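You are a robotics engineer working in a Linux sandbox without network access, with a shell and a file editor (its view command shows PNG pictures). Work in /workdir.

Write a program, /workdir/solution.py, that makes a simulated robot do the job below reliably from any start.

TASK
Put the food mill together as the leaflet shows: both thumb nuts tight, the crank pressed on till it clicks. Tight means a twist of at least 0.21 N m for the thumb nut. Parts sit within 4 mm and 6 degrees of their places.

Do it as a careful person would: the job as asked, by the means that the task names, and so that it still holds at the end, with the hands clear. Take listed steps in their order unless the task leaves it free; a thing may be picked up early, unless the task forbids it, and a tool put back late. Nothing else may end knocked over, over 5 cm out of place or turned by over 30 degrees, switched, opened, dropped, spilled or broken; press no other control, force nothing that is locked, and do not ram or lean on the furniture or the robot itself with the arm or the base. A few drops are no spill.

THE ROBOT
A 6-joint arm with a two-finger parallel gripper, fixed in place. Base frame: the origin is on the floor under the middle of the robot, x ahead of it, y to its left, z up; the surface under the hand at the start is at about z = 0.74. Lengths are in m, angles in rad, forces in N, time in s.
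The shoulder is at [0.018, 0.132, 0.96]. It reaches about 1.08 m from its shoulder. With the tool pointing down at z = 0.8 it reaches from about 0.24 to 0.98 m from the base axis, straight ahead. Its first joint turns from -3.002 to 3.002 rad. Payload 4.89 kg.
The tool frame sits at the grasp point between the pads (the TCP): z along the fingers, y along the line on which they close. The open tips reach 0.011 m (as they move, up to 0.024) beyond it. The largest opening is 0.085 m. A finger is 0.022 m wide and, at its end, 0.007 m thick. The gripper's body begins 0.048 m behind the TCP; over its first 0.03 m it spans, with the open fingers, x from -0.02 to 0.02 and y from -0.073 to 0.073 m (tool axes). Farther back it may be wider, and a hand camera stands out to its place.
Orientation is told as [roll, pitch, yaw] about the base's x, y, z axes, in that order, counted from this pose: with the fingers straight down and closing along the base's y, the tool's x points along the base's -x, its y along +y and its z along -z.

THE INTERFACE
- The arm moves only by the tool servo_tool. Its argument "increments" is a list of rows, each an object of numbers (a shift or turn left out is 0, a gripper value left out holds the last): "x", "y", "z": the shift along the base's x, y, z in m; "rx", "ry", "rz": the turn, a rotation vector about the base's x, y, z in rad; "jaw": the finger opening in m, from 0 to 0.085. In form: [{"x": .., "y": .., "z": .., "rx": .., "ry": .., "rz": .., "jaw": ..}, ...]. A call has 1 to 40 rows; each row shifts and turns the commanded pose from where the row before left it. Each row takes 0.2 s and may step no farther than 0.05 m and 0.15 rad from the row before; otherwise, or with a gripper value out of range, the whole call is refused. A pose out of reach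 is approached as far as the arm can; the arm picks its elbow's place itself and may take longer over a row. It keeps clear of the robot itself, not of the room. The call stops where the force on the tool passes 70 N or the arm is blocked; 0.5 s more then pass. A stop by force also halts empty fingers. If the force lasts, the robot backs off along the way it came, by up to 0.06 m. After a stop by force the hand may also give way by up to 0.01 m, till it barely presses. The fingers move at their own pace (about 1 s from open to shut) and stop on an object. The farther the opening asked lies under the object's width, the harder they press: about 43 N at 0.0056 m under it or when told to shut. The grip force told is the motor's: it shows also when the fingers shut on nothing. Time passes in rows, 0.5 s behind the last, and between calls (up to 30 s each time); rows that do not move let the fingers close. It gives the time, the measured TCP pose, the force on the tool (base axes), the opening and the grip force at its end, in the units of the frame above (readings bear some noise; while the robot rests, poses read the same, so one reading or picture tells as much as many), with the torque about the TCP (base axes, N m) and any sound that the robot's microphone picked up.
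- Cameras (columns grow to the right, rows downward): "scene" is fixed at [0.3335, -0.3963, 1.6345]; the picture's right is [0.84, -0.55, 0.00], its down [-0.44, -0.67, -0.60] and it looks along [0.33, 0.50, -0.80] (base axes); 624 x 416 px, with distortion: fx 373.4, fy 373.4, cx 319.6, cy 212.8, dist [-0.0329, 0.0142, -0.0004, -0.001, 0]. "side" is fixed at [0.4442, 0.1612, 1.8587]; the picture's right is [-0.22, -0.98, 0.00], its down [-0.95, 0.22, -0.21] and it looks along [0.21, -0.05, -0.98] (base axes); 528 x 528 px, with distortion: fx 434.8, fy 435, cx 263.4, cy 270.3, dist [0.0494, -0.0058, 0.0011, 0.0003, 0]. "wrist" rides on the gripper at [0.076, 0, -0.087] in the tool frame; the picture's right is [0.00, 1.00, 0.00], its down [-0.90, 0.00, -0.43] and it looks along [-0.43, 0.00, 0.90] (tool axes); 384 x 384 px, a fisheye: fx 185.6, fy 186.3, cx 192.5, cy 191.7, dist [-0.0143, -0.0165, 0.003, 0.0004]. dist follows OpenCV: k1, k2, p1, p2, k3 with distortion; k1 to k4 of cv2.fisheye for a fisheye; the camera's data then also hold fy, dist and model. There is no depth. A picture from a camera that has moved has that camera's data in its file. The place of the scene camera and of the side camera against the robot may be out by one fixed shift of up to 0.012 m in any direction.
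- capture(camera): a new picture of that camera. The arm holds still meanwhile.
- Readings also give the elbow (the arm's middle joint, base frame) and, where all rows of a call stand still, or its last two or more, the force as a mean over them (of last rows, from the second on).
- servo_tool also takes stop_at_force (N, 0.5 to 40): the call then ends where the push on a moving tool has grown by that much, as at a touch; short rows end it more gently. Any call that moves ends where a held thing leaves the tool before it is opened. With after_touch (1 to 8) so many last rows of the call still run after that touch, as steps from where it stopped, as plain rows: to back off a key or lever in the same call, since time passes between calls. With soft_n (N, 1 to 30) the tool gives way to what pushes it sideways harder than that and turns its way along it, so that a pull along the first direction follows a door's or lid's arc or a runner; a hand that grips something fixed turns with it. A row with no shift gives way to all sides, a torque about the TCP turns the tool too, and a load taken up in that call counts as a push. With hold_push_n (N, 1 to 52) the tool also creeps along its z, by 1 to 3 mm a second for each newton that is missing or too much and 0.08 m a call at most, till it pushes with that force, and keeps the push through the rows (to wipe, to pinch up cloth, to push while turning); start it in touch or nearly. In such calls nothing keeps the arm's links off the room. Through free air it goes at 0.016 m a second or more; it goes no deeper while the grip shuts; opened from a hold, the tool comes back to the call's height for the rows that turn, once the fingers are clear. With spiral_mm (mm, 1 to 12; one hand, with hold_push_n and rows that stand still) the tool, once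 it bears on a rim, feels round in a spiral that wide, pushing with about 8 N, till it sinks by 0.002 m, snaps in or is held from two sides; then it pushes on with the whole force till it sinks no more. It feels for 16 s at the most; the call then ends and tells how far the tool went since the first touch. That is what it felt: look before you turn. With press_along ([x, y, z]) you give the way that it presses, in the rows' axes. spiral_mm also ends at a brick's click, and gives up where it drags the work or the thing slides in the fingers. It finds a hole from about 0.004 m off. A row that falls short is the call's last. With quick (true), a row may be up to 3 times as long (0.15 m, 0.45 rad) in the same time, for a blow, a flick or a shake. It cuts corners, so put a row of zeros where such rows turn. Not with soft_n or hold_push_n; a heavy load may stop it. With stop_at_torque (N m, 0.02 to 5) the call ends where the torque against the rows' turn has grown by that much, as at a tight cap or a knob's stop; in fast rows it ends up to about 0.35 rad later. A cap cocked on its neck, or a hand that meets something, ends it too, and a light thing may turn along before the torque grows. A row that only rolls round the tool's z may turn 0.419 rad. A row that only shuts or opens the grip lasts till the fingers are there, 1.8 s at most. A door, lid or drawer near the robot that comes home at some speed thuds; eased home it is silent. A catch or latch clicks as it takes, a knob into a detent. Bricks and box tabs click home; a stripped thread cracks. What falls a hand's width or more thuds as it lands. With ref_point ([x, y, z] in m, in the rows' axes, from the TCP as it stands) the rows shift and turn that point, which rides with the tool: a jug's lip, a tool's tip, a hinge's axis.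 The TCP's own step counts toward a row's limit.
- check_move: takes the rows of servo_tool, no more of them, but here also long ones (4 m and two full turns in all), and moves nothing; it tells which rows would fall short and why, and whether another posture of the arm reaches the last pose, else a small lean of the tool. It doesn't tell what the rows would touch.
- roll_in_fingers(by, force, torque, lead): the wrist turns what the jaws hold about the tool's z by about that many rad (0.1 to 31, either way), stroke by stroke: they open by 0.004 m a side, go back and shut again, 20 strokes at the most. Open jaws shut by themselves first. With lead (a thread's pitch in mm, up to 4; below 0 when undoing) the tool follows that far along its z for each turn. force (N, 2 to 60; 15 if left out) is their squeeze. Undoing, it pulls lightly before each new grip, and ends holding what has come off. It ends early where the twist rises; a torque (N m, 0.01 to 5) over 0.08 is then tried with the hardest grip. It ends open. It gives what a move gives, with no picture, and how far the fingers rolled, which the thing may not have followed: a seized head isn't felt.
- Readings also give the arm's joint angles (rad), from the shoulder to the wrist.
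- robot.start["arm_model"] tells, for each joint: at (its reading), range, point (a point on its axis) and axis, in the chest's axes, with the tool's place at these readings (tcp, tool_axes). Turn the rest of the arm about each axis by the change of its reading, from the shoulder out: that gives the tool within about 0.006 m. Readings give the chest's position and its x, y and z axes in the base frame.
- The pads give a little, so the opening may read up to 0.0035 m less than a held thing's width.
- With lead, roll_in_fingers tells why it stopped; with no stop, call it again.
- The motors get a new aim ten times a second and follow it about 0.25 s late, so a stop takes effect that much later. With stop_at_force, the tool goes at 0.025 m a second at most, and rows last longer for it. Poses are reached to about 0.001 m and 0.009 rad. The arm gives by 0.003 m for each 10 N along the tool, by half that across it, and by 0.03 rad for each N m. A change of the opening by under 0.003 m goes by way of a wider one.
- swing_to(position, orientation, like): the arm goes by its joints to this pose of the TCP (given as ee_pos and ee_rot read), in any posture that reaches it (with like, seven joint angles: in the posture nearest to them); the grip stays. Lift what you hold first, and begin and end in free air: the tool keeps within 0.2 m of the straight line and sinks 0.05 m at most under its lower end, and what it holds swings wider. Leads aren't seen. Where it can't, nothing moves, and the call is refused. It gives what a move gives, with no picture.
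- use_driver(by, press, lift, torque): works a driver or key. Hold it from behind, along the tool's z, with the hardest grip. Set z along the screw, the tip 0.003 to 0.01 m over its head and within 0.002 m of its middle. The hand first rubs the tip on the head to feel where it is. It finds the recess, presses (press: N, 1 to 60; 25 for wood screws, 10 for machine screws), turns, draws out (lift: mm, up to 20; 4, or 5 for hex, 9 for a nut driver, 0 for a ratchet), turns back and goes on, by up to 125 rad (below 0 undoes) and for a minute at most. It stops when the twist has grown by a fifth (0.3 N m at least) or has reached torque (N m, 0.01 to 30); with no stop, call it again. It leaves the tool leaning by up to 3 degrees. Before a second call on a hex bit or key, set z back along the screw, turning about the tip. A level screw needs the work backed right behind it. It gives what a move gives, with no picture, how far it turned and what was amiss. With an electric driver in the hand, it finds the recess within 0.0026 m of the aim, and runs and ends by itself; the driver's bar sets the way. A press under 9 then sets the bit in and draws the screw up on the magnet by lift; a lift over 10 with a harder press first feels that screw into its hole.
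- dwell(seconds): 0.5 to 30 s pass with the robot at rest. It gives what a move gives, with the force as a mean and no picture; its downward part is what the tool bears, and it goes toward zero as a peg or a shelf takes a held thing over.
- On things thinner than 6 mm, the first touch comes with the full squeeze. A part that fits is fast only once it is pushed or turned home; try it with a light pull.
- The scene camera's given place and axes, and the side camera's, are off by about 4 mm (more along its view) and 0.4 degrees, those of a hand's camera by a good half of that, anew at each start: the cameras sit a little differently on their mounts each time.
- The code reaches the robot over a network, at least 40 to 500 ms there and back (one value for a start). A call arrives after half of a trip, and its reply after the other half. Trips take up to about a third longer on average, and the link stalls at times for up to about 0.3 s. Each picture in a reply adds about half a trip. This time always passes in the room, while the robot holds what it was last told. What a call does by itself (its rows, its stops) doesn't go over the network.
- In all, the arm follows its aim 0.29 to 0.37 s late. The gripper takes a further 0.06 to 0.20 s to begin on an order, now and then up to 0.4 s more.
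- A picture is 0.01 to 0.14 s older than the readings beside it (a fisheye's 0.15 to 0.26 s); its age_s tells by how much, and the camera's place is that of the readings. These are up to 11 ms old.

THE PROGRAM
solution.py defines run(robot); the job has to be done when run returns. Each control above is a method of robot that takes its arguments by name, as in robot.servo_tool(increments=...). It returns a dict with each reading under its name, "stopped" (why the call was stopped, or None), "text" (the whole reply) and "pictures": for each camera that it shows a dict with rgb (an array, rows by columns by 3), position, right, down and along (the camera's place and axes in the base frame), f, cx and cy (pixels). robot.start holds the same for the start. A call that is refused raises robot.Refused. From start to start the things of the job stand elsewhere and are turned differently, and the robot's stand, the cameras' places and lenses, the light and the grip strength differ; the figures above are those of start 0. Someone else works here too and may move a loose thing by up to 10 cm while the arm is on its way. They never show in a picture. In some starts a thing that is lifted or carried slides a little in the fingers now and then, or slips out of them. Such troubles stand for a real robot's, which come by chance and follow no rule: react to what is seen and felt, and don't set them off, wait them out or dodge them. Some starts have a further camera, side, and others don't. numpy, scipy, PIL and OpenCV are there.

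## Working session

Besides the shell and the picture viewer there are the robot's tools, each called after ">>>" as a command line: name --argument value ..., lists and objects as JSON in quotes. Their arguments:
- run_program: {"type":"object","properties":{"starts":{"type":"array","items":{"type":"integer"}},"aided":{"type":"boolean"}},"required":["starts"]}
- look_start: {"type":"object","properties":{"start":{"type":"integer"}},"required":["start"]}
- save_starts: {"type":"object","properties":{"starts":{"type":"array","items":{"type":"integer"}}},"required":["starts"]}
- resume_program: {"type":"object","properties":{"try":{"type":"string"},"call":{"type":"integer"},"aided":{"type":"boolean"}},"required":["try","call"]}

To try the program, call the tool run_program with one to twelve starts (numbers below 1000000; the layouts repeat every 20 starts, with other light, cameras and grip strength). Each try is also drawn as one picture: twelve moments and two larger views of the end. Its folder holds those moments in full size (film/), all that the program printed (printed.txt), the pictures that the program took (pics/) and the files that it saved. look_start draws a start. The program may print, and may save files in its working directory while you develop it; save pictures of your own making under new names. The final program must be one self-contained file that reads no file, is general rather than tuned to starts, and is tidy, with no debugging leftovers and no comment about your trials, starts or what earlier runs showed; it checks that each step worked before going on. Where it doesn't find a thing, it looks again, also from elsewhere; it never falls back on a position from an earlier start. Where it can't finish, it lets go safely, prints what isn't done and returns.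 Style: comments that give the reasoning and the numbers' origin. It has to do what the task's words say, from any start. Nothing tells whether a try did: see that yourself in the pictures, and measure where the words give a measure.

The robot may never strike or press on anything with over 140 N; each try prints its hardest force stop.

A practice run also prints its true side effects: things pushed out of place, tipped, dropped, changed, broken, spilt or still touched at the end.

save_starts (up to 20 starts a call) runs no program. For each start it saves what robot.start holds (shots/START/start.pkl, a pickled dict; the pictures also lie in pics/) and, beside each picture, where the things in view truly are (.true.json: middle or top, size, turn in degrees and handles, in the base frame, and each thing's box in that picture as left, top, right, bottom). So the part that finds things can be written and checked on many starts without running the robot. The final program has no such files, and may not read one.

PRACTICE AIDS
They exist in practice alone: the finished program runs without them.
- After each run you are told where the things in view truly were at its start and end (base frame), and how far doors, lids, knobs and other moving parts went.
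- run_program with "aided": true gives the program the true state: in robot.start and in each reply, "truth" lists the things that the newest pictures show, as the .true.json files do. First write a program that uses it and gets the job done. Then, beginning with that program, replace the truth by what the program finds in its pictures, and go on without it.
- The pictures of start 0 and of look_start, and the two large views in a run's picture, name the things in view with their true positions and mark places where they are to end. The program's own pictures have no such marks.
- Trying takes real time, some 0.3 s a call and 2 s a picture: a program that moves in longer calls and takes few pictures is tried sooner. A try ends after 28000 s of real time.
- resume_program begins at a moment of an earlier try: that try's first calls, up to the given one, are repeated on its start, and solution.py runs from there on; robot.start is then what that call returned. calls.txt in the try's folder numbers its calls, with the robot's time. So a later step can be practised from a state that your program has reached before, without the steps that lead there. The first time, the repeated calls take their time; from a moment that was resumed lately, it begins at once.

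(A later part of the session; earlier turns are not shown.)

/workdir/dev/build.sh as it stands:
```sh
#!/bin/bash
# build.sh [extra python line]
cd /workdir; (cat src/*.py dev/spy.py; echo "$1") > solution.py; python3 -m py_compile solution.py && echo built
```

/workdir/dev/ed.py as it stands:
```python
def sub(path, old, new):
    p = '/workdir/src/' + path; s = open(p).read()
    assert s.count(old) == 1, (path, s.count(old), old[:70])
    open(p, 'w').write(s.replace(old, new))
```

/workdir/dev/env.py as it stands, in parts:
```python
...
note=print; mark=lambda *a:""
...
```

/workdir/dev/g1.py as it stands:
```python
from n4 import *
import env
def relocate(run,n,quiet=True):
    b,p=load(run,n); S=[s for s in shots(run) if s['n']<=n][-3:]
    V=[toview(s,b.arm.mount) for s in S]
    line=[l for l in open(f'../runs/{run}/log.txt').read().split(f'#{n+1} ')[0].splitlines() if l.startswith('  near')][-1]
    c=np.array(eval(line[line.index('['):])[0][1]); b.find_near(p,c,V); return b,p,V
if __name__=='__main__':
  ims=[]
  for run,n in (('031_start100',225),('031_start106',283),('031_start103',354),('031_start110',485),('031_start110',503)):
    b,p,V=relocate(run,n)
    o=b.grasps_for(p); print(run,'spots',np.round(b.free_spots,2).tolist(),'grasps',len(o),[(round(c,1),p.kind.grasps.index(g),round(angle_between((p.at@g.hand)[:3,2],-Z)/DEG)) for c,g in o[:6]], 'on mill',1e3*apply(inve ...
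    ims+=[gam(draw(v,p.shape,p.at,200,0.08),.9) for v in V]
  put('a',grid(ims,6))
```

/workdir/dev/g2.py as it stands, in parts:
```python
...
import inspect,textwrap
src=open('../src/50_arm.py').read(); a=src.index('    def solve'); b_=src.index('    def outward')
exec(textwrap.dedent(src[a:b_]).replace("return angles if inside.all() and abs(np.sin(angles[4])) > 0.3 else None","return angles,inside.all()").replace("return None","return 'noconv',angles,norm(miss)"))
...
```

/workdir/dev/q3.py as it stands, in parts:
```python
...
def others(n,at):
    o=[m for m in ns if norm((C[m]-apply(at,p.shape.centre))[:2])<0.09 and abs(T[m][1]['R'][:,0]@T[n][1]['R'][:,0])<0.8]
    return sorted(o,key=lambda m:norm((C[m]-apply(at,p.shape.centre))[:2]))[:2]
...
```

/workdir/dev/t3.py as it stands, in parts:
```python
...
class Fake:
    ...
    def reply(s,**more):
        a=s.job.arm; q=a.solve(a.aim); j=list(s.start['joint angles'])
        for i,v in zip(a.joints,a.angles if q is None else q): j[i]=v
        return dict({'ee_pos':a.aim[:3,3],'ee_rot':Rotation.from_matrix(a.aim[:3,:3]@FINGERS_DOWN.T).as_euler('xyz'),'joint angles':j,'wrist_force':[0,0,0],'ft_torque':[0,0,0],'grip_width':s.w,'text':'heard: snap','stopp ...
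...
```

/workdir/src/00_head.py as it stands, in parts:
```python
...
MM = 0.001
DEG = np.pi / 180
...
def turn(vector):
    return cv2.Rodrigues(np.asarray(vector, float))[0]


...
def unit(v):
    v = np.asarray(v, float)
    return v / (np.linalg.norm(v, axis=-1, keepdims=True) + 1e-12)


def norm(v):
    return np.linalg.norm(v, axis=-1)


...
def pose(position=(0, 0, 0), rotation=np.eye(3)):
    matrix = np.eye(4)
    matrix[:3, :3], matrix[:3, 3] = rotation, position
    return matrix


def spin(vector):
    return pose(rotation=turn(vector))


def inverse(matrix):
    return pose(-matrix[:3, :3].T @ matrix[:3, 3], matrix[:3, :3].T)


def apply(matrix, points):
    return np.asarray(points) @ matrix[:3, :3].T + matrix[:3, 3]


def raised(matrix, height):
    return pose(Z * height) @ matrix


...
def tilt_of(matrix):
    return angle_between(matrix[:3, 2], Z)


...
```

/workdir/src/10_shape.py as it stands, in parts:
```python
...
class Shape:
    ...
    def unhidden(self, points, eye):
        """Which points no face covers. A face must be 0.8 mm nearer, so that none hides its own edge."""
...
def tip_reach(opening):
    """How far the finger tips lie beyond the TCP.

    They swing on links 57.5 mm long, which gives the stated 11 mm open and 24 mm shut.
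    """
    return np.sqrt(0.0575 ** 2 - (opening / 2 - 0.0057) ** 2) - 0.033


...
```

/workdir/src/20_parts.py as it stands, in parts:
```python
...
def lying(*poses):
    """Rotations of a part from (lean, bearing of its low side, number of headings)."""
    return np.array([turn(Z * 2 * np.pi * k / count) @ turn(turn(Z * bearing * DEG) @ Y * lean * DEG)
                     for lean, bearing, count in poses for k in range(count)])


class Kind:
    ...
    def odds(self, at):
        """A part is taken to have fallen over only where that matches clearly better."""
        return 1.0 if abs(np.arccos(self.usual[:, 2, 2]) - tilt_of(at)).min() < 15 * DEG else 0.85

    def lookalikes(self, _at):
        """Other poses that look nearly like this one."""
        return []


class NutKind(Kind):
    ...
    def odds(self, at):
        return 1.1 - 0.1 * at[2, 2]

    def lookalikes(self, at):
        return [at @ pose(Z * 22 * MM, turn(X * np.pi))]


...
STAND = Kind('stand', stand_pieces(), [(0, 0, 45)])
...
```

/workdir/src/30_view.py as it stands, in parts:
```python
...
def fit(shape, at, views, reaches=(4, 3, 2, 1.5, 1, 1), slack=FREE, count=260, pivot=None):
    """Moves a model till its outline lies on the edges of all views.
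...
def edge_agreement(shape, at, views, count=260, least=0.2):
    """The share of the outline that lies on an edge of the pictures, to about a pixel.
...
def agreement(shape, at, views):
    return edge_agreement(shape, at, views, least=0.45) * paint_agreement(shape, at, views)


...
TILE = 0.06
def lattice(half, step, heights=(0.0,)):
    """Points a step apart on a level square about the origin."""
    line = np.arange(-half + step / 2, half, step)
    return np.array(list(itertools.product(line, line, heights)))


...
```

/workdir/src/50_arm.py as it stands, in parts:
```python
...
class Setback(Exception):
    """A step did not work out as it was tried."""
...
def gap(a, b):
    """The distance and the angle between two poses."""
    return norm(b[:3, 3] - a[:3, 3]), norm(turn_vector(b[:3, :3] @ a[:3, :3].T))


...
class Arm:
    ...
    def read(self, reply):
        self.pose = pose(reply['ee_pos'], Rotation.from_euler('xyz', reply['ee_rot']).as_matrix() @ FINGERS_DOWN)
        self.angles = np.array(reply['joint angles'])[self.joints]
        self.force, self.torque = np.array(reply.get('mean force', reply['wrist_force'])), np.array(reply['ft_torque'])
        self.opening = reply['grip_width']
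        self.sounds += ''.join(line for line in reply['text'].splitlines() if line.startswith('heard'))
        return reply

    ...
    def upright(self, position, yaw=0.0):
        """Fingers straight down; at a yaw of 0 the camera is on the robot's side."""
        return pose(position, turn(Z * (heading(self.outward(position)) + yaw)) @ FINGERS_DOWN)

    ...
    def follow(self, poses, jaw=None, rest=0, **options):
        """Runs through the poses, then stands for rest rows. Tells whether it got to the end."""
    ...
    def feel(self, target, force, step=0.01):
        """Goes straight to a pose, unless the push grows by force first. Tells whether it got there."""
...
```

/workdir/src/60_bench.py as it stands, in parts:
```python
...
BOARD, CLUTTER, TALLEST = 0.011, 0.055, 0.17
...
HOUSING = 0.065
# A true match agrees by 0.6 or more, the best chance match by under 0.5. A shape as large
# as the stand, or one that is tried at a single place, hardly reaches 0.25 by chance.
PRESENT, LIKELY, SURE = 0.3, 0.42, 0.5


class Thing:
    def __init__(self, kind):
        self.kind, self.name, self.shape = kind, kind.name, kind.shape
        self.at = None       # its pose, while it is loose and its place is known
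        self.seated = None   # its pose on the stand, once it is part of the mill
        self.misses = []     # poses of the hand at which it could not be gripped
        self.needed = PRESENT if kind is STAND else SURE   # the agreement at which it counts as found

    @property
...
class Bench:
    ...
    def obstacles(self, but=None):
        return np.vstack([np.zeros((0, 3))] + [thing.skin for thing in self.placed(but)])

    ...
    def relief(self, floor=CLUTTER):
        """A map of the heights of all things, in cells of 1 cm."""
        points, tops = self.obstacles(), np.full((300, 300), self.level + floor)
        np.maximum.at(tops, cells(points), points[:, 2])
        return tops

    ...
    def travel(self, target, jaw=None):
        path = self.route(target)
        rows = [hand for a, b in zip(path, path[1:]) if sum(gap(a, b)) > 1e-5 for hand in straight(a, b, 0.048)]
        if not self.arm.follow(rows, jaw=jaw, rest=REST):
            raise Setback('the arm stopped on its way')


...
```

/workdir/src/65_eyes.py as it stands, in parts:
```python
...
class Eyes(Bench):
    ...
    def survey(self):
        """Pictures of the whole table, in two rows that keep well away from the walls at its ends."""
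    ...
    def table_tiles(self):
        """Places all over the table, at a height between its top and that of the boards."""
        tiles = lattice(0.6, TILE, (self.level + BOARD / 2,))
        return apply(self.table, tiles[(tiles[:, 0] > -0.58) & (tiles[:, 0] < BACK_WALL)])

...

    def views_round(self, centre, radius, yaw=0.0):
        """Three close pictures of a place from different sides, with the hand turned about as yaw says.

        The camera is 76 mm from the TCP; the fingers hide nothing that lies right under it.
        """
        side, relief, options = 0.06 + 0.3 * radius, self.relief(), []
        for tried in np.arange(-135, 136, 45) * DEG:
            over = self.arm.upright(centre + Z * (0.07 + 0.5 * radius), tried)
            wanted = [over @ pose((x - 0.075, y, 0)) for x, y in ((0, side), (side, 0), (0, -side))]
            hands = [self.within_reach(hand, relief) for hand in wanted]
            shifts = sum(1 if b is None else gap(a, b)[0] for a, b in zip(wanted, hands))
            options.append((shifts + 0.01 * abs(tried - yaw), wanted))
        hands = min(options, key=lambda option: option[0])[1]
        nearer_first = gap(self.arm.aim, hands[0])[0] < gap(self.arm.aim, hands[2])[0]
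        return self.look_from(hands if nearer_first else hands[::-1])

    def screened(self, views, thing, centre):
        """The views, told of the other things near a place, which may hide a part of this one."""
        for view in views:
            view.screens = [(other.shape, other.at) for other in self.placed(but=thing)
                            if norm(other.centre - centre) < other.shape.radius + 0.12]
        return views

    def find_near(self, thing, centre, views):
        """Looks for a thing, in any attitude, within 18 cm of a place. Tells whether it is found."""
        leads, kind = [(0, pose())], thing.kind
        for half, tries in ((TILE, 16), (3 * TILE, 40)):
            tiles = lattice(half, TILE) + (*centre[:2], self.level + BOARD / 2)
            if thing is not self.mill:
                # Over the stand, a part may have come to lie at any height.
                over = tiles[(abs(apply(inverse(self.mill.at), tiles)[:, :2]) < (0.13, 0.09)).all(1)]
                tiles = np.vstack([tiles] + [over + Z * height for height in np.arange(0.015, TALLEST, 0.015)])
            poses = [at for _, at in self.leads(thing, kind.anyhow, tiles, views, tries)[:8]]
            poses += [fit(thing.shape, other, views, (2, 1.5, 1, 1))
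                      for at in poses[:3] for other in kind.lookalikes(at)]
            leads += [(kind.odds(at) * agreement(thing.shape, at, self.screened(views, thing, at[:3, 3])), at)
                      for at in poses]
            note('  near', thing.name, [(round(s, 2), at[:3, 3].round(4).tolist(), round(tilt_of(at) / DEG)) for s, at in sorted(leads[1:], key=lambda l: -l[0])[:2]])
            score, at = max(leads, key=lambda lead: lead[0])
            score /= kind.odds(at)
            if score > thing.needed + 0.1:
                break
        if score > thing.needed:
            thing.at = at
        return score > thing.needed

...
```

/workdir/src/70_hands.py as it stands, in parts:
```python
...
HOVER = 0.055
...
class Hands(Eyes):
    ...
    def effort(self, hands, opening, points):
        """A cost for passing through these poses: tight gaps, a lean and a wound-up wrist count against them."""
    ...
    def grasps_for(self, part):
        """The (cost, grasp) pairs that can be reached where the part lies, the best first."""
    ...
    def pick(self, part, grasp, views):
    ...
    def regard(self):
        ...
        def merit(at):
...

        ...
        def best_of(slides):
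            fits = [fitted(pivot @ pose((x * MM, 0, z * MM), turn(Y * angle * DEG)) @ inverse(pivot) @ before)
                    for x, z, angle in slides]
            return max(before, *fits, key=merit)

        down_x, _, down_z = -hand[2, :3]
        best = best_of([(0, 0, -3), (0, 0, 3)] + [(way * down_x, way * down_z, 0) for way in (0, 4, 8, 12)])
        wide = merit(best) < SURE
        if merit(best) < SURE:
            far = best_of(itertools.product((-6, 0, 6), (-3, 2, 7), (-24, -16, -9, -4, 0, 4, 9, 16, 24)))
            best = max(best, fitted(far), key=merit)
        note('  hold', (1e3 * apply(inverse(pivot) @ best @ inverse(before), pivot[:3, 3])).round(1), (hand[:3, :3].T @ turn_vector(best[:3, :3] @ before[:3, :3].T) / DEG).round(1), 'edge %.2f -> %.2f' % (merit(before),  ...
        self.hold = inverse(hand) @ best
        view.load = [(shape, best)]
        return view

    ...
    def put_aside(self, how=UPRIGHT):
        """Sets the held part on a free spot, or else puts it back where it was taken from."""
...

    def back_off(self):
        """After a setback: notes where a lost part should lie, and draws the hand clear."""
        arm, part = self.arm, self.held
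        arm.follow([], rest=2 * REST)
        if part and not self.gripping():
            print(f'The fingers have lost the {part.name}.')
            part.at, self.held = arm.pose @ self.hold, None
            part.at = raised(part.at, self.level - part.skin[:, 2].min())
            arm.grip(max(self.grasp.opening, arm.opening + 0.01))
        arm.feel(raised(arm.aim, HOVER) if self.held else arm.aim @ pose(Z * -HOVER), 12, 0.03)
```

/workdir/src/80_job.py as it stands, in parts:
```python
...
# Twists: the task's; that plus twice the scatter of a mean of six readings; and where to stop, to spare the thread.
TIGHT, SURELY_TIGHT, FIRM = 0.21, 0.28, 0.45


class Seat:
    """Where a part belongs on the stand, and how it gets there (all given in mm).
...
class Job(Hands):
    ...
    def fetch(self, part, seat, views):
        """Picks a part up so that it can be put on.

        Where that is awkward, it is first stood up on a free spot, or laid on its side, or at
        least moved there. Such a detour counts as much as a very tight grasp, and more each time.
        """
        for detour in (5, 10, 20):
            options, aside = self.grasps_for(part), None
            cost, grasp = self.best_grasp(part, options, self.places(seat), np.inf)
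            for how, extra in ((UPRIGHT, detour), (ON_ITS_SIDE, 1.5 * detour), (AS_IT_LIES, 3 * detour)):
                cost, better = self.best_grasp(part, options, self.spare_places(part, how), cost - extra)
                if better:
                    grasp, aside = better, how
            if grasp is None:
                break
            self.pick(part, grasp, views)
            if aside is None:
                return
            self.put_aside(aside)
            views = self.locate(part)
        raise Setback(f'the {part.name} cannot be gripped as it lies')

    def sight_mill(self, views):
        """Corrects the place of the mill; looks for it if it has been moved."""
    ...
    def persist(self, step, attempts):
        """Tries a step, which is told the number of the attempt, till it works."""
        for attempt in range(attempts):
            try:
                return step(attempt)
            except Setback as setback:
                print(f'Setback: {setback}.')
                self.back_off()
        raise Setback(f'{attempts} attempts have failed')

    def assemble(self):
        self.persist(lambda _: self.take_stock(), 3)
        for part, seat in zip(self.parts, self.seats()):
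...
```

>>> run_program --starts '[237,235]'

```text
start 237: the program ran to its end; ended at 1222 s after 460 calls; force stops 0; side effects: none; picture: runs/052_start237/film.png
truly, at the start (base frame, m): mill stand middle [0.36, 0.54, 0.823], turned 46.0 degrees; pulp bowl middle [0.05, 0.694, 0.776], turned -8.0 degrees; mill hopper middle [0.22, 0.84, 0.782], turned -48.0 degrees; sieve disc middle [0.512, 0.168, 0.756], turned 20.0 degrees; mill rotor middle [0.475, 0.313, 0.799], turned 41.0 degrees; bridge bar middle [0.668, 0.449, 0.769], turned -45.0 degrees; thumb nut middle [0.587, 0.593, 0.753], turned 7.0 degrees; thumb nut middle [0.559, 0.381, 0.758], turned 37.0 degrees; mill crank middle [0.634, 0.348, 0.772], turned -165.0 degrees
truly, at the end (base frame, m): mill stand middle [0.36, 0.54, 0.823], turned 46.0 degrees; pulp bowl middle [0.36, 0.54, 0.78], turned -54.0 degrees; mill hopper middle [0.359, 0.541, 0.842], turned -134.0 degrees; sieve disc middle [0.358, 0.54, 0.823], turned 28.0 degrees; mill rotor middle [0.359, 0.54, 0.869], turned 66.0 degrees; bridge bar middle [0.359, 0.539, 0.88], turned 46.0 degrees; thumb nut middle [0.422, 0.605, 0.893], turned 159.0 degrees; thumb nut middle [0.297, 0.475, 0.893], turned -27.0 degrees; mill crank middle [0.381, 0.563, 0.932], turned 47.0 degrees; bowl board middle [0.16, 0.787, 0.745], turned -48.0 degrees; blue t-shirt middle [-0.039, 0.965, 0.772], its own corners (two of the hem, then the upper outer ends) [[-0.099, 1.017, 0.741], [-0.041, 0.972, 0.741], [-0.074, 0.86, 0.741], [-0.024, 1.058, 0.741]], the middle of its top edge [0.004, 0.89, 0.745], 20% lying open
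The bowl is on.
Setback: the hopper is no longer where it was.
The hopper is on.
Setback: the arm stopped on its way.
The fingers have lost the sieve disc.
The sieve disc is on.
The rotor is on.
The bridge bar is on.
The thumb nut bears 0.51 N m.
The thumb nut is on.
Setback: the arm stopped on its way.
The fingers have lost the thumb nut.
The thumb nut bears 0.48 N m.
The thumb nut is on.
The crank is on.
The food mill is together: both thumb nuts are tight and the crank has clicked on.

start 235: the program ran to its end; ended at 1092 s after 473 calls; force stops 0; side effects: none; picture: runs/052_start235/film.png
truly, at the start (base frame, m): mill stand middle [0.659, 0.116, 0.823], turned -173.0 degrees; pulp bowl middle [0.431, 0.177, 0.766], turned -161.0 degrees; mill hopper middle [0.578, 0.37, 0.782], turned 96.0 degrees; sieve disc middle [0.429, -0.124, 0.755], turned 98.0 degrees; mill rotor middle [0.645, -0.135, 0.804], turned -180.0 degrees; bridge bar middle [0.75, -0.21, 0.769], turned -90.0 degrees; thumb nut middle [0.498, -0.258, 0.758], turned -126.0 degrees; thumb nut middle [0.482, -0.371, 0.748], turned -30.0 degrees; mill crank middle [0.544, -0.069, 0.766], turned -94.0 degrees; bowl board middle [0.614, 0.4, 0.745], turned -86.0 degrees
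truly, at the end (base frame, m): mill stand middle [0.659, 0.116, 0.823], turned -173.0 degrees; pulp bowl middle [0.659, 0.115, 0.78], turned -149.0 degrees; mill hopper middle [0.66, 0.116, 0.842], turned 8.0 degrees; sieve disc middle [0.66, 0.117, 0.823], turned 127.0 degrees; mill rotor middle [0.66, 0.117, 0.869], turned -154.0 degrees; bridge bar middle [0.66, 0.117, 0.88], turned 8.0 degrees; thumb nut middle [0.57, 0.105, 0.893], turned -105.0 degrees; thumb nut middle [0.749, 0.128, 0.893], turned 30.0 degrees; mill crank middle [0.63, 0.113, 0.932], turned -173.0 degrees; bowl board middle [0.614, 0.4, 0.745], turned -86.0 degrees; blue t-shirt middle [0.604, 0.66, 0.772], its own corners (two of the hem, then the upper outer ends) [[0.6, 0.739, 0.741], [0.608, 0.667, 0.741], [0.506, 0.611, 0.741], [0.681, 0.715, 0.741]], the middle of its top edge [0.582, 0.576, 0.745], 20% lying open
The bowl is on.
The hopper is on.
The sieve disc is on.
The rotor is on.
The bridge bar is on.
Setback: the fingers met something at the thumb nut.
The thumb nut bears 0.43 N m.
The thumb nut is on.
The thumb nut bears 0.45 N m.
The thumb nut is on.
The crank is on.
The food mill is together: both thumb nuts are tight and the crank has clicked on.
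```

```bash
cd /workdir/dev; cat o1 o2; cp ../solution.py ../old/final_2.py
```

```text
536 [0.47 0.46] own 0.68 0.69 | new 0.63 joint 0.65 0.58 | new 0.63 joint 0.65 0.69
548 [0.73 0.57] own 0.36 0.88 | new 0.33 joint 0.34 0.87 | new 0.33 joint 0.37 0.90
588 [0.73 0.49] own 0.40 0.90 | new 0.37 joint 0.38 0.86 | new 0.37 joint 0.39 0.87
628 [0.01 0.67] own 0.35 0.93 | new 0.32 joint 0.35 0.93 | new 0.31 joint 0.34 0.94
670 [0.64 0.63] own 0.43 0.94 | new 0.37 joint 0.38 0.92 | new 0.32 joint 0.37 0.90
710 [0.79 0.44] own 0.36 0.97 | new 0.33 joint 0.34 0.96 | new 0.30 joint 0.32 0.90
752 [0.7  0.54] own 0.41 0.94 | new 0.38 joint 0.40 0.94 | new 0.39 joint 0.41 0.95
776 [0.82 0.41] own 0.38 0.88 | new 0.28 joint 0.33 0.85 | new 0.35 joint 0.36 0.89
816 [0.83 0.41] own 0.38 0.92 | new 0.26 joint 0.31 0.92 | new 0.29 joint 0.33 0.90
859 [0.78 0.45] own 0.43 0.92 | new 0.38 joint 0.41 0.92 | new 0.23 joint 0.35 0.92
887 [0.78 0.46] own 0.43 0.95 | new 0.24 joint 0.37 0.92 | new 0.26 joint 0.37 0.92
542 [0.47 0.46] own 0.66 0.68 | new 0.64 joint 0.65 0.58 | new 0.62 joint 0.64 0.57
576 [0.86 0.38] own 0.46 0.89 | new 0.25 joint 0.35 0.87 | new 0.37 joint 0.44 0.90
616 [0.82 0.47] own 0.45 0.96 | new 0.35 joint 0.39 0.93 | new 0.25 joint 0.36 0.92
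658 [0.73 0.51] own 0.48 0.97 | new 0.32 joint 0.40 0.96 | new 0.32 joint 0.41 0.96
682 [0.85 0.38] own 0.42 0.91 | new 0.28 joint 0.37 0.84 | new 0.30 joint 0.37 0.83
722 [0.07 0.6 ] own 0.35 0.97 | new 0.33 joint 0.35 0.97 | new 0.31 joint 0.33 0.97
764 [0.81 0.43] own 0.38 0.96 | new 0.26 joint 0.36 0.88 | new 0.29 joint 0.36 0.96
804 [0.8  0.42] own 0.46 0.92 | new 0.31 joint 0.41 0.86 | new 0.32 joint 0.40 0.88
828 [0.81 0.42] own 0.46 0.95 | new 0.40 joint 0.45 0.90 | new 0.37 joint 0.43 0.92
871 [0.81 0.43] own 0.37 0.93 | new 0.35 joint 0.37 0.88 | new 0.33 joint 0.36 0.93
```

```bash
cd /workdir/dev && export OMP_NUM_THREADS=1 OPENBLAS_NUM_THREADS=1 && python3 - <<'EOF'
from ed import sub
# --- doubtful matches are tested on new pictures
sub('60_bench.py', """        self.needed = PRESENT if kind is STAND else SURE   # the agreement at which it counts as found
""", """        self.searched = []   # where it was last known to be, then the other places looked at since
""")
sub('60_bench.py', """# A true match agrees by 0.6 or more, the best chance match by under 0.5. A shape as large
# as the stand, or one that is tried at a single place, hardly reaches 0.25 by chance.
PRESENT, LIKELY, SURE = 0.3, 0.42, 0.5
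""", """# A true match mostly agrees by 0.6 or more. The best chance match in clutter reaches 0.5, but only 0.4
# in pictures that it wasn't fitted to. A shape as large as the stand hardly reaches 0.25 by chance.
PRESENT, DOUBTFUL, LIKELY, CONFIRMED, SURE = 0.3, 0.36, 0.42, 0.47, 0.52
""")
sub('65_eyes.py', '''    def views_round(self, centre, radius, yaw=0.0):
        """Three close pictures of a place from different sides, with the hand turned about as yaw says.
''', '''    def views_round(self, centre, radius, yaw=0.0, sides=(90, 0, -90)):
        """Close pictures of a place from these sides (degrees), with the hand turned about as yaw says.
''')
sub('65_eyes.py', """        side, relief, options = 0.06 + 0.3 * radius, self.relief(), []
""", """        offset, relief, options = X * (0.06 + 0.3 * radius), self.relief(), []
""")
sub('65_eyes.py', """            wanted = [over @ pose((x - 0.075, y, 0)) for x, y in ((0, side), (side, 0), (0, -side))]
""", """            wanted = [over @ pose(turn(Z * side * DEG) @ offset - X * 0.075) for side in sides]
""")
sub('65_eyes.py', "gap(self.arm.aim, hands[2])[0]", "gap(self.arm.aim, hands[-1])[0]")
s = open('../src/65_eyes.py').read()
a = s.index('    def find_near(')
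s = s[:a] + '''    def best_match(self, thing, centre, views, enough):
        """The agreement and pose of the likeliest match, in any attitude, within 18 cm of a place."""
        def likelihood(lead):
            return lead[0] * kind.odds(lead[1]) * (1 - norm((apply(lead[1], shape.centre) - centre)[:2]))

        leads, kind, shape = [(0, pose())], thing.kind, thing.shape
        for half, tries in ((TILE, 16), (3 * TILE, 40)):
            tiles = lattice(half, TILE) + (*centre[:2], self.level + BOARD / 2)
            if thing is not self.mill:
                # Over the stand, a part may have come to lie at any height.
                over = tiles[(abs(apply(inverse(self.mill.at), tiles)[:, :2]) < (0.13, 0.09)).all(1)]
                tiles = np.vstack([tiles] + [over + Z * height for height in np.arange(0.015, TALLEST, 0.015)])
            poses = [at for _, at in self.leads(thing, kind.anyhow, tiles, views, tries)[:8]]
            poses += [fit(shape, other, views, (2, 1.5, 1, 1)) for at in poses[:3] for other in kind.lookalikes(at)]
            leads += [(agreement(shape, at, self.screened(views, thing, at[:3, 3])), at) for at in poses]
            note('  near', thing.name, [(round(s, 2), at[:3, 3].round(4).tolist(), round(tilt_of(at) / DEG)) for s, at in sorted(leads[1:], key=likelihood)[::-1][:2]])
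            best = max(leads, key=likelihood)
            if best[0] > enough:
                break
        return best

    def find_near(self, thing, centre, views):
        """Tells whether a thing is found near a place.

        A part that mirrors its surroundings matches no better than clutter may, so a
        doubtful match is put to the test of further pictures from other sides.
        """
        needed, shape = PRESENT if thing is self.mill else SURE, thing.shape
        score, at = self.best_match(thing, centre, views, needed + 0.1)
        found = score > needed
        if DOUBTFUL < score <= needed:
            centre = apply(at, shape.centre)
            further = self.screened(self.views_round(centre, shape.radius, sides=(135, 45, -45, -135)), thing, centre)
            found = edge_agreement(shape, at, further) > CONFIRMED
            note('  confirm', found, round(edge_agreement(shape, at, further), 2))
        if found:
            thing.at = at
        return found

    def likely_places(self, thing):
        """Where to look for a thing: twice at its last place, then at the best matches of two new surveys."""
        if thing.at is not None:
            thing.searched = [thing.centre]
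        yield from thing.searched[:1] * 2
        for most in len(thing.searched) + np.array([3, 7]):
            for _, at in self.leads(thing, thing.kind.anyhow, self.table_tiles(), self.survey(), 80):
                centre = apply(at, thing.shape.centre)
                # A place comes up again only after a dozen others.
                if len(thing.searched) < most and all(norm(centre - other) > 0.05 for other in thing.searched[-12:]):
                    thing.searched.append(centre)
                    yield centre

    def locate(self, thing):
        """Measures a thing's pose from close by, and gives the pictures."""
        for centre, yaw in zip(self.likely_places(thing), itertools.cycle((0, 90 * DEG, -90 * DEG))):
            for _ in range(3):
                views = self.views_round(centre, thing.shape.radius, yaw)
                if not self.find_near(thing, centre, views):
                    break
                if norm(thing.centre - centre) < 0.03:
                    return views
                centre = thing.centre
            if thing is not self.mill:
                thing.at = None
        raise Setback(f'the {thing.name} is not to be seen')
'''
open('../src/65_eyes.py', 'w').write(s)

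# --- dragging
sub('70_hands.py', '''    def back_off(self):
''', '''    def way_out(self, part):
        """The shift along the table, with nothing in its way, after which the part is gripped best; else None."""
        skin, points = part.skin, np.vstack([self.obstacles(but=part), self.fittings])
        barriers = cKDTree(points[points[:, 2] > skin[:, 2].min() + 5 * MM])

        def touching(shift):
            return (barriers.query(skin + shift, distance_upper_bound=3 * MM)[0] < np.inf).sum()

        at, options, already = part.at, [(np.inf, None)], touching(0)
        for frame in lying((0, 0, 12)):
            for step in range(1, 13):
                shift = frame[:, 0] * step * 0.01
                if touching(shift) > already:
                    break
                if step % 4 == 0:
                    part.at = pose(shift) @ at
                    options += [(cost + 0.3 * step, shift) for cost, _ in self.grasps_for(part)[:1]]
        part.at = at
        return min(options, key=lambda option: option[0])[1]

    def drag(self, part):
        """Draws a part out of a corner under the shut finger tips, whose rubber holds it better than the table does."""
        arm, shape, points, shift = self.arm, part.shape, self.obstacles(but=part), self.way_out(part)
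        overhead = apply(inverse(part.at), part.centre + Z)
        tops = part.skin[(shape.skin_normals @ part.at[2, :3] > 0.8) & shape.unhidden(shape.skin, overhead)]
        options = [(np.inf, None)]
        for top in tops[::1 + len(tops) // 12] if shift is not None else []:
            for yaw, lean in itertools.product(range(-150, 151, 30), (-30, 0, 30)):
                hand = arm.upright(top, yaw * DEG) @ spin(Y * lean * DEG) @ pose(Z * -tip_reach(0))
                way = [raised(pose(shift * share) @ hand, up) for share in (0, 0.5, 1) for up in (5 * MM, HOVER)]
                # Pressed beside the line of its way, the part would rather turn than follow.
                lever = abs(np.cross(top - part.centre, unit(shift))[2])
                options.append((self.effort(way, 0, points) + lever / 0.02, hand))
        hand = min(options, key=lambda option: option[0])[1]
        note('  drag', shift, None if hand is None else (hand[:3, 3] - part.centre, hand[:3, 2]))
        if hand is None:
            raise Setback(f'the {part.name} cannot be gripped as it lies')
        self.travel(raised(hand, HOVER), jaw=0)
        arm.feel(raised(hand, 0.012), 4, 0.03)
        arm.feel(raised(hand, -6 * MM), 4, MM)
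        arm.feel(pose(shift) @ arm.aim, 10)
        arm.feel(raised(arm.aim, HOVER), 12, 0.03)
        part.at, part.misses = pose(shift) @ part.at, []

    def back_off(self):
''')
sub('80_job.py', """            if grasp is None:
                break
            self.pick(part, grasp, views)
            if aside is None:
                return
            self.put_aside(aside)
            views = self.locate(part)
        raise Setback(f'the {part.name} cannot be gripped as it lies')
""", """            if grasp is None:
                self.drag(part)
            else:
                self.pick(part, grasp, views)
                if aside is None:
                    return
                self.put_aside(aside)
            views = self.locate(part)
        raise Setback(f'the {part.name} still lies awkwardly')
""")
# --- patience
sub('50_arm.py', "        self.opening = reply['grip_width']\n", "        self.opening, self.time = reply['grip_width'], reply['time_s']\n")
sub('80_job.py', '''till it works."""
        for attempt in range(attempts):
''', '''till it works."""
        deadline = self.arm.time + PATIENCE
        for attempt in range(attempts):
''')
sub('80_job.py', """                self.back_off()
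        raise Setback(f'{attempts} attempts have failed')
""", """                self.back_off()
            if self.arm.time > deadline:
                break
        raise Setback('every attempt has failed')
""")
sub('80_job.py', """TIGHT, SURELY_TIGHT, FIRM = 0.21, 0.28, 0.45
""", """TIGHT, SURELY_TIGHT, FIRM = 0.21, 0.28, 0.45
# The time allowed for one step: enough to search the whole table three times.
PATIENCE = 2000
""")
sub('70_hands.py', "        if merit(best) < SURE:", "        if merit(best) < 0.5:") if False else None
EOF
cat > q4.py <<'EOF'
from g1 import *
import env
b,p,V=relocate('051_start215',244)
t=time.time(); b.travel=lambda *a,**k:print('travel'); b.arm.feel=lambda *a,**k:None
b.drag(p); print(time.time()-t, [(round(c,1),p.kind.grasps.index(g)) for c,g in b.grasps_for(p)[:4]])
EOF
python3 q4.py; grep -n "SURE\b" ../src/*.py
```

```text
  near bridge bar [(np.float64(0.79), [0.6745, -0.0059, 0.7405], 0), (np.float64(0.79), [0.6745, -0.0059, 0.7405], 0)]
  drag [ 0.03 -0.02  0.  ] (array([ 0.01, -0.  ,  0.03]), array([-0.43,  0.25, -0.87]))
travel
9.833987951278687 [(np.float64(3.4), 11), (np.float64(4.1), 10), (np.float64(6.4), 15), (np.float64(6.4), 13)]
../src/60_bench.py:15:PRESENT, DOUBTFUL, LIKELY, CONFIRMED, SURE = 0.3, 0.36, 0.42, 0.47, 0.52
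../src/65_eyes.py:187:        needed, shape = PRESENT if thing is self.mill else SURE, thing.shape
../src/70_hands.py:152:        wide = merit(best) < SURE
../src/70_hands.py:153:        if merit(best) < SURE:
```

```bash
cd /workdir/dev && export OMP_NUM_THREADS=1 OPENBLAS_NUM_THREADS=1 && python3 - <<'EOF'
from ed import sub
sub('70_hands.py', """        options = [(np.inf, None)]
        for top in tops[::1 + len(tops) // 12] if shift is not None else []:
            for yaw, lean in itertools.product(range(-150, 151, 30), (-30, 0, 30)):
                hand = arm.upright(top, yaw * DEG) @ spin(Y * lean * DEG) @ pose(Z * -tip_reach(0))
                way = [raised(pose(shift * share) @ hand, up) for share in (0, 0.5, 1) for up in (5 * MM, HOVER)]
                # Pressed beside the line of its way, the part would rather turn than follow.
                lever = abs(np.cross(top - part.centre, unit(shift))[2])
                options.append((self.effort(way, 0, points) + lever / 0.02, hand))
""", """        options = [(np.inf, None)]
        for top in tops[::1 + len(tops) // 12] if shift is not None else []:
            # The middle of a patch keeps the tips off its edges. Pressed far from its centre, a part only turns.
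            patch = tops[norm(tops - top) < 0.012].mean(0)
            for yaw, lean in itertools.product(range(-150, 151, 30), (-1, 0, 1)):
                hand = arm.upright(patch, yaw * DEG) @ spin(Y * lean * 0.5) @ pose((lean * 0.011, 0, -tip_reach(0)))
                way = [raised(pose(shift * share) @ hand, up) for share in (0, 0.5, 1) for up in (MM, HOVER, 0.1)]
                options.append((self.effort(way, 0, points) + norm(patch - part.centre) / 0.02, hand))
""")
EOF
python3 q4.py; cd ..; dev/build.sh "only_one(3); resume_any([('051_start215',238,(0.675,-0.005,0.74)),('051_start217',530,(0.48,0.45,0.74))])"; grep -E '^#23[5-9] ' runs/051_start215/log.txt | cut -c1-120
```

```text
  near bridge bar [(np.float64(0.79), [0.6745, -0.0059, 0.7405], 0), (np.float64(0.79), [0.6745, -0.0059, 0.7405], 0)]
  drag [ 0.03 -0.02  0.  ] (array([-0.  ,  0.  ,  0.03]), array([-0.41,  0.24, -0.88]))
travel
12.48471713066101 [(np.float64(3.4), 11), (np.float64(4.1), 10), (np.float64(6.4), 15), (np.float64(6.4), 13)]
built
#235 servo {'n': 2, 'd': [0.0, 0.0, 0.0], 'jaw': 0.0} 500.1 [0.6864, 0.0159, 0.9619] F [0.2, -0.7, -0.7] [0.01, -0.11, 0
#236 servo {'n': 4, 'd': [0.0, 0.0, 0.0]} 501.6 [0.6864, 0.0159, 0.9619] F [-0.5, 0.2, -0.6] [0.0, 0.03, -0.27] T [-0.03
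#237 servo {'n': 2, 'd': [0.0, 0.0, 0.0], 'jaw': 0.044} 503.4 [0.6864, 0.0159, 0.9619] F [0.6, 1.4, 0.0] [0.0, -0.17, 0.
#238 servo {'stop_at_force': 12, 'n': 4, 'd': [-0.8, 0.1, 55.0]} 506.8 [0.6862, 0.0157, 1.016] F [-0.5, 1.0, -0.3] [0.0,
#239 servo {'n': 11, 'd': [93.4, -71.8, -141.7], 'jaw': 0.085} 509.8 [0.7796, -0.0558, 0.8752] F [-0.1, -0.4, 1.4] [0.24
```

>>> resume_program --try "051_start215" --call 238

```text
start 215: the program ran to its end; ended at 671 s after 71 calls; force stops 0; side effects: mill bridge was dropped, not set down; mill sieve was dropped, not set down; mill rotor was dropped, not set down; mill bowl was dropped, not set down; picture: runs/053_start215/film.png
truly, at the start (base frame, m): mill stand middle [0.659, 0.116, 0.823], turned -173.0 degrees; pulp bowl middle [0.431, 0.177, 0.766], turned -161.0 degrees; mill hopper middle [0.578, 0.37, 0.782], turned 96.0 degrees; sieve disc middle [0.429, -0.124, 0.755], turned 98.0 degrees; mill rotor middle [0.645, -0.135, 0.804], turned -180.0 degrees; bridge bar middle [0.75, -0.21, 0.769], turned -90.0 degrees; thumb nut middle [0.498, -0.258, 0.758], turned -126.0 degrees; thumb nut middle [0.482, -0.371, 0.748], turned -30.0 degrees; mill crank middle [0.544, -0.069, 0.766], turned -94.0 degrees; mill parts board middle [0.625, -0.21, 0.754], turned -90.0 degrees; checked tea towel middle [0.58, -0.478, 0.766], its own corners [[0.592, -0.41, 0.741], [0.485, -0.444, 0.741], [0.52, -0.538, 0.741], [0.605, -0.43, 0.778]], 21% lying open; long white dish middle [0.845, -0.28, 0.748], turned -90.0 degrees
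truly, at the end (base frame, m): mill stand middle [0.659, 0.116, 0.823], turned -173.0 degrees; pulp bowl middle [0.659, 0.115, 0.78], turned 136.0 degrees; mill hopper middle [0.659, 0.116, 0.842], turned 7.0 degrees; sieve disc middle [0.66, 0.116, 0.823], turned 123.0 degrees; mill rotor middle [0.66, 0.116, 0.868], turned -155.0 degrees; bridge bar middle [0.66, 0.117, 0.88], turned 7.0 degrees; thumb nut middle [0.498, -0.258, 0.758], turned -126.0 degrees; thumb nut middle [0.482, -0.371, 0.748], turned -30.0 degrees; mill crank middle [0.542, -0.069, 0.766], turned -98.0 degrees; food mill leaflet middle [0.912, 0.131, 0.873], turned -89.0 degrees; mill parts board middle [0.625, -0.21, 0.754], turned -90.0 degrees; long white dish middle [0.845, -0.28, 0.748], turned -90.0 degrees
EXC SystemExit: one part is enough
```

>>> resume_program --try "051_start217" --call 530

```text
start 217: the program ran to its end; ended at 2621 s after 472 calls; force stops 0; side effects: mill crank was dropped, not set down; mill sieve was dropped, not set down; mill bridge was dropped, not set down; mill bowl was dropped, not set down; picture: runs/054_start217/film.png
truly, at the start (base frame, m): mill stand middle [0.36, 0.54, 0.823], turned 46.0 degrees; pulp bowl middle [0.05, 0.694, 0.776], turned -8.0 degrees; mill hopper middle [0.219, 0.84, 0.782], turned -48.0 degrees; sieve disc middle [0.512, 0.168, 0.756], turned 20.0 degrees; mill rotor middle [0.475, 0.313, 0.799], turned 41.0 degrees; bridge bar middle [0.668, 0.449, 0.769], turned -45.0 degrees; thumb nut middle [0.587, 0.593, 0.753], turned 7.0 degrees; thumb nut middle [0.559, 0.381, 0.758], turned 37.0 degrees; mill crank middle [0.633, 0.348, 0.772], turned -165.0 degrees; checked tea towel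 middle [0.748, 0.143, 0.766], its own corners [[0.708, 0.2, 0.741], [0.656, 0.1, 0.741], [0.748, 0.058, 0.741], [0.732, 0.195, 0.778]], 21% lying open; mill parts board middle [0.58, 0.36, 0.754], turned -45.0 degrees
truly, at the end (base frame, m): mill stand middle [0.36, 0.54, 0.823], turned 46.0 degrees; pulp bowl middle [0.36, 0.537, 0.78], turned -80.0 degrees; mill hopper middle [0.361, 0.539, 0.842], turned -134.0 degrees; sieve disc middle [0.361, 0.539, 0.823], turned 82.0 degrees; mill rotor middle [0.36, 0.539, 0.868], turned 85.0 degrees; bridge bar middle [0.359, 0.539, 0.88], turned 46.0 degrees; thumb nut middle [0.422, 0.605, 0.893], turned -14.0 degrees; thumb nut middle [0.298, 0.475, 0.893], turned -5.0 degrees; mill crank middle [0.456, 0.493, 0.761], turned 76.0 degrees; bowl board middle [0.16, 0.787, 0.745], turned -48.0 degrees; blue t-shirt middle [-0.039, 0.965, 0.772], its own corners (two of the hem, then the upper outer ends) [[-0.099, 1.017, 0.741], [-0.042, 0.972, 0.741], [-0.074, 0.86, 0.741], [-0.024, 1.058, 0.741]], the middle of its top edge [0.004, 0.89, 0.745], 20% lying open
```

```bash
cd /workdir; sed -n '/drag/,/near/p' runs/053_*/log.txt | cut -c1-230 | head -24; grep -v '^#' runs/053_*/log.txt | cut -c1-170 | sed '/Traceback/,$d' | head -40;  grep -v '^#' runs/054_*/log.txt | cut -c1-170 | sed '/Traceback/,$d' | head -70
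```

```text
  drag [ 0.0346 -0.02    0.    ] (array([-0.0014,  0.0018,  0.0311]), array([-0.4141,  0.2416, -0.8776]))
#245 servo {'n': 13, 'd': [90.7, 75.9, -36.1], 'jaw': 0.0} 536.8 [0.6729, -0.0051, 0.8332] F [0.1, 0.5, -0.5] [0.36, -0.1, -0.87] T [0.03, -0.02, 0.02] w 0.0 17.1 
#246 servo {'stop_at_force': 4, 'n': 4, 'd': [0.0, 0.4, -43.4]} 539.7 [0.6723, -0.0041, 0.7902] F [-0.3, -0.1, 0.6] [0.13, -0.14, 0.04] T [0.02, 0.01, 0.01] w 0.0 17.2 
#247 servo {'stop_at_force': 4, 'n': 21, 'd': [0.3, 0.1, -18.4]} 543.7 [0.6739, -0.003, 0.7762] F [-0.2, -1.0, 0.3]  T [0.01, 0.01, 0.03] w 0.0 17.3 stopped in row 17: the force on the tool changed by as much as was asked; the com
#248 servo {'n': 2, 'd': [0.0, 0.0, 0.0]} 544.9 [0.6739, -0.003, 0.7762] F [-0.6, -0.4, -0.1] [0.02, -0.22, 0.15] T [0.01, 0.03, -0.03] w 0.0 17.2 
#249 servo {'stop_at_force': 10, 'n': 6, 'd': [34.6, -20.0, 0.0]} 547.6 [0.709, -0.0224, 0.7763] F [-0.3, -0.3, 0.4] [0.07, 0.04, 0.13] T [-0.02, -0.01, 0.0] w 0.0 16.7 
#250 servo {'stop_at_force': 12, 'n': 4, 'd': [0.0, 0.0, 55.0]} 551.0 [0.7089, -0.0225, 0.8299] F [-0.6, 0.1, 0.7] [0.21, -0.05, 0.2] T [-0.01, 0.06, -0.02] w 0.0 17.1 
#251 servo {'n': 12, 'd': [-93.8, -73.9, 37.9], 'jaw': 0.085} 554.3 [0.614, -0.0973, 0.868] F [-0.3, 0.1, 0.5] [-0.07, -0.39, 0.02] T [0.02, -0.01, -0.03] w 0.0849 0.0 
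#252 captu {'camera': 'wrist'} 
#253 servo {'n': 6, 'd': [95.4, 88.1, 0.2], 'jaw': 0.085} 556.5 [0.7118, -0.01, 0.8685] F [0.4, 0.2, 0.6] [0.67, 0.68, 0.14] T [0.02, 0.01, 0.01] w 0.0849 0.0 
#254 captu {'camera': 'wrist'} 
#255 servo {'n': 6, 'd': [87.3, -94.9, 27.8], 'jaw': 0.085} 558.7 [0.7977, -0.1025, 0.8974] F [0.4, -0.7, 0.3] [0.17, -0.51, 0.16] T [-0.01, 0.02, 0.03] w 0.0849 0.1 
#256 captu {'camera': 'wrist'} 
  near bridge bar [(0.81, [0.6765, -0.0059, 0.7409], 3), (0.81, [0.6765, -0.0059, 0.7409], 3)]
  drag [ 0.0346 -0.02    0.    ] (array([-0.0014,  0.0018,  0.031 ]), array([-0.4137,  0.2423, -0.8776]))
#263 servo {'n': 13, 'd': [91.5, 75.3, -37.3], 'jaw': 0.0} 588.7 [0.675, -0.0068, 0.8329] F [-0.4, -0.2, -0.8] [0.35, -0.13, -0.67] T [-0.01, 0.01, -0.02] w 0.0 11.7 
#264 servo {'stop_at_force': 4, 'n': 4, 'd': [0.0, 0.6, -43.4]} 591.6 [0.6749, -0.0049, 0.788] F [0.4, -0.2, -0.1] [0.06, 0.22, 0.15] T [-0.02, 0.02, 0.02] w 0.0 12.5 
#265 servo {'stop_at_force': 4, 'n': 20, 'd': [0.1, 0.0, -17.8]} 595.3 [0.6755, -0.0054, 0.7758] F [-0.1, 1.4, 0.8]  T [-0.02, -0.05, -0.02] w 0.0 11.9 stopped in row 15: the force on the tool changed by as much as was asked; the 
#266 servo {'n': 2, 'd': [0.0, 0.0, 0.0]} 596.5 [0.6755, -0.0054, 0.7759] F [-0.7, -0.6, -0.8] [-0.39, -0.04, -0.07] T [0.03, -0.04, 0.02] w 0.0 11.4 
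#267 servo {'stop_at_force': 10, 'n': 6, 'd': [34.6, -20.0, 0.0]} 599.2 [0.7101, -0.0244, 0.7761] F [-0.1, 0.3, -0.3] [-0.43, 0.17, 0.8] T [0.02, -0.01, 0.03] w 0.0 12.4 
#268 servo {'stop_at_force': 12, 'n': 4, 'd': [0.0, 0.0, 55.0]} 602.6 [0.7095, -0.0237, 0.8322] F [0.4, -0.2, -0.6] [0.07, -0.23, 0.01] T [-0.01, 0.0, -0.02] w 0.0 11.6 
#269 servo {'n': 12, 'd': [-93.2, -73.6, 37.0], 'jaw': 0.085} 607.5 [0.6167, -0.0982, 0.8678] F [0.2, -0.2, -1.1] [-0.45, 0.1, 0.0] T [0.02, 0.02, 0.03] w 0.085 0.1 
#270 captu {'camera': 'wrist'} 
#271 servo {'n': 6, 'd': [95.3, 88.0, 0.2], 'jaw': 0.085} 609.7 [0.7128, -0.0111, 0.8672] F [1.1, -0.2, -1.2] [0.77, 0.43, -0.14] T [-0.02, 0.0, -0.02] w 0.085 0.1 
PART bowl STATE 238
The bowl is on.
PART hopper STATE 238
The hopper is on.
PART sieve disc STATE 238
The sieve disc is on.
PART rotor STATE 238
The rotor is on.
PART bridge bar STATE 238
  near bridge bar [(0.79, [0.6745, -0.0057, 0.7408], 1), (0.79, [0.6745, -0.0057, 0.7408], 0)]
  grasp inf None None
  grasp inf None None
  grasp inf None None
  grasp inf None None
  drag [ 0.0346 -0.02    0.    ] (array([-0.0014,  0.0018,  0.0311]), array([-0.4141,  0.2416, -0.8776]))
  near bridge bar [(0.81, [0.6765, -0.0059, 0.7409], 3), (0.81, [0.6765, -0.0059, 0.7409], 3)]
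  near bridge bar [(0.8, [0.6766, -0.0069, 0.7405], 1), (0.79, [0.6765, -0.0069, 0.7404], 1)]
  grasp inf None None
  grasp inf None None
  grasp inf None None
  grasp inf None None
  drag [ 0.0346 -0.02    0.    ] (array([-0.0014,  0.0018,  0.031 ]), array([-0.4137,  0.2423, -0.8776]))
  near bridge bar [(0.83, [0.6927, -0.0159, 0.7406], 1), (0.82, [0.6927, -0.0158, 0.7407], 1)]
  grasp 5.109820280873247 11 1
  grasp -14.890179719126753 None None
  grasp -44.89017971912675 None None
  grasp -104.89017971912675 None None
  hover [ 0.6929 -0.0161  0.7405] 0.9 0.82 
  hover [ 0.6931 -0.0164  0.7404] 0.3 0.81 
  hold [-1.2 -0.6 -0.9] [ 0.   1.6 -0. ] edge 0.68 -> 0.77  
  hold [ 1.2 -0.1  1. ] [-0.1 -1.2 -0.1] edge 0.66 -> 0.79  
  mill 1 [-0.1  0.1  0. ] 0.12 edge 0.68 from 0.68 
  hold [-0.2 -0.1 -0.1] [-0.   0.1  0.3] edge 0.75 -> 0.77  
  mill 1 [0.1 0.2 0. ] 0.15 edge 0.70 from 0.70 
  hold [-0.1  0.1 -0.4] [-0.2  0.5  0. ] edge 0.68 -> 0.70  
  peck [[0.6, 0.6, -14.8], [1.3, 0.1, -5.6], [1.2, 0.8, -0.9]] [0. 0. 0.]
  hold [-0.5 -0.   0.2] [-0.1  0.3 -0.2] edge 0.64 -> 0.68  
  peck [[-0.4, 0.1, -23.5], [0.2, 0.1, -14.8], [0.1, -0.1, -9.1]] [-0.2  0.2  1.9]
  hold [0. 0. 0.] [0. 0. 0.] edge 0.62 -> 0.62  
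  down [1.6 0.5 1.3] 0.1 [-0.03 -0.3  -0.16] [ 0.01 -0.11  0.  ]
PART bowl STATE 530
The bowl is on.
PART hopper STATE 530
The hopper is on.
PART sieve disc STATE 530
The sieve disc is on.
PART rotor STATE 530
The rotor is on.
PART bridge bar STATE 530
The bridge bar is on.
PART thumb nut STATE 530
The thumb nut is on.
PART thumb nut STATE 530
The thumb nut is on.
PART crank STATE 530
  near crank [(0.47, [0.4682, 0.4555, 0.7487], 50), (0.36, [0.4786, 0.4569, 0.7578], 77)]
  near crank [(0.47, [0.4682, 0.4555, 0.7487], 50), (0.47, [0.4682, 0.4555, 0.7487], 50)]
  confirm True 0.65
  near crank [(0.32, [0.4192, 0.427, 0.732], 79), (0.28, [0.4293, 0.4394, 0.7434], 80)]
  near crank [(0.5, [0.6222, 0.6384, 0.7587], 122), (0.46, [0.4268, 0.6262, 0.9142], 131)]
  confirm False 0.27
  near crank [(0.36, [0.4739, 0.457, 0.7482], 75), (0.34, [0.4772, 0.4564, 0.7553], 74)]
  near crank [(0.41, [0.4094, 0.5267, 0.8376], 72), (0.36, [0.4739, 0.457, 0.7482], 75)]
  confirm False 0.15
  near crank [(0.38, [0.0675, 0.6044, 0.7501], 78), (0.37, [0.0489, 0.628, 0.749], 81)]
  near crank [(0.38, [0.0675, 0.6044, 0.7501], 78), (0.38, [0.0675, 0.6044, 0.7501], 78)]
  confirm False 0.27
  near crank [(0.36, [0.7862, 0.44, 0.7426], 70), (0.33, [0.7249, 0.5072, 0.7494], 83)]
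  near crank [(0.4, [0.7255, 0.5669, 0.7578], 90), (0.36, [0.7862, 0.44, 0.7426], 70)]
  confirm False 0.3
  near crank [(0.38, [0.7917, 0.4428, 0.7557], 93), (0.37, [0.7733, 0.4591, 0.7595], 92)]
  near crank [(0.38, [0.7917, 0.4428, 0.7557], 93), (0.39, [0.7601, 0.5338, 0.7513], 82)]
  confirm False 0.3
  near crank [(0.37, [0.8051, 0.4883, 0.7559], 94), (0.36, [0.7728, 0.5225, 0.7613], 92)]
  near crank [(0.37, [0.8051, 0.4883, 0.7559], 94), (0.47, [0.7733, 0.4558, 0.7453], 58)]
  confirm False 0.34
  near crank [(0.37, [0.3909, 0.4026, 0.7525], 85), (0.35, [0.3927, 0.2785, 0.7486], 77)]
  near crank [(0.37, [0.3909, 0.4026, 0.7525], 85), (0.37, [0.3909, 0.4026, 0.7525], 85)]
  confirm False 0.32
  near crank [(0.33, [0.8091, 0.4253, 0.7568], 86), (0.31, [0.8008, 0.4363, 0.7516], 82)]
  near crank [(0.4, [0.8312, 0.4633, 0.7531], 88), (0.41, [0.8917, 0.4041, 0.7504], 86)]
  confirm False 0.3
  near crank [(0.34, [0.7422, 0.4949, 0.7482], 83), (0.36, [0.7374, 0.5602, 0.7647], 101)]
  near crank [(0.46, [0.7696, 0.468, 0.7601], 67), (0.43, [0.7766, 0.4631, 0.7632], 68)]
  confirm False 0.27
Setback: the crank is not to be seen.
  near crank [(0.36, [0.4764, 0.4564, 0.7538], 73), (0.35, [0.4735, 0.4555, 0.7565], 85)]
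  near crank [(0.41, [0.4007, 0.516, 0.8359], 76), (0.5, [0.6026, 0.6546, 0.7623], 122)]
  confirm False 0.2
  near crank [(0.38, [0.4735, 0.4565, 0.747], 74), (0.36, [0.4748, 0.4556, 0.7598], 90)]
  near crank [(0.38, [0.4735, 0.4565, 0.747], 74), (0.38, [0.4735, 0.4565, 0.747], 74)]
  confirm False 0.46
  near crank [(0.35, [0.8192, 0.4164, 0.7504], 90), (0.36, [0.8244, 0.4076, 0.7498], 79)]
  near crank [(0.41, [0.8317, 0.4596, 0.7628], 92), (0.41, [0.8319, 0.4671, 0.7484], 71)]
  confirm False 0.34
  near crank [(0.32, [-0.0115, 0.6953, 0.7527], 78), (0.33, [-0.011, 0.6968, 0.7484], 76)]
  near crank [(0.32, [-0.0115, 0.6953, 0.7527], 78), (0.33, [-0.011, 0.6968, 0.7484], 76)]
  near crank [(0.38, [0.8458, 0.4499, 0.7676], 87), (0.37, [0.8884, 0.4065, 0.7488], 94)]
  near crank [(0.38, [0.8458, 0.4499, 0.7676], 87), (0.37, [0.8884, 0.4065, 0.7488], 94)]
  confirm False 0.39
  near crank [(0.31, [0.8657, 0.3647, 0.763], 111), (0.29, [0.905, 0.404, 0.7597], 99)]
  near crank [(0.45, [0.8032, 0.4333, 0.7668], 75), (0.45, [0.8015, 0.4331, 0.7602], 76)]
  confirm False 0.3
  near crank [(0.39, [0.8272, 0.4687, 0.7617], 88), (0.4, [0.7712, 0.5256, 0.7569], 89)]
  near crank [(0.39, [0.8272, 0.4687, 0.7617], 88), (0.4, [0.7712, 0.5256, 0.7569], 89)]
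  confirm False 0.34
  near crank [(0.38, [0.851, 0.4451, 0.7599], 82), (0.38, [0.8508, 0.4453, 0.7596], 82)]
  near crank [(0.4, [0.7992, 0.4351, 0.7547], 69), (0.38, [0.851, 0.4451, 0.7599], 82)]
  confirm False 0.29
  near crank [(0.22, [0.7674, 0.1619, 0.798], 71), (0.27, [0.7598, 0.1649, 0.8074], 162)]
```

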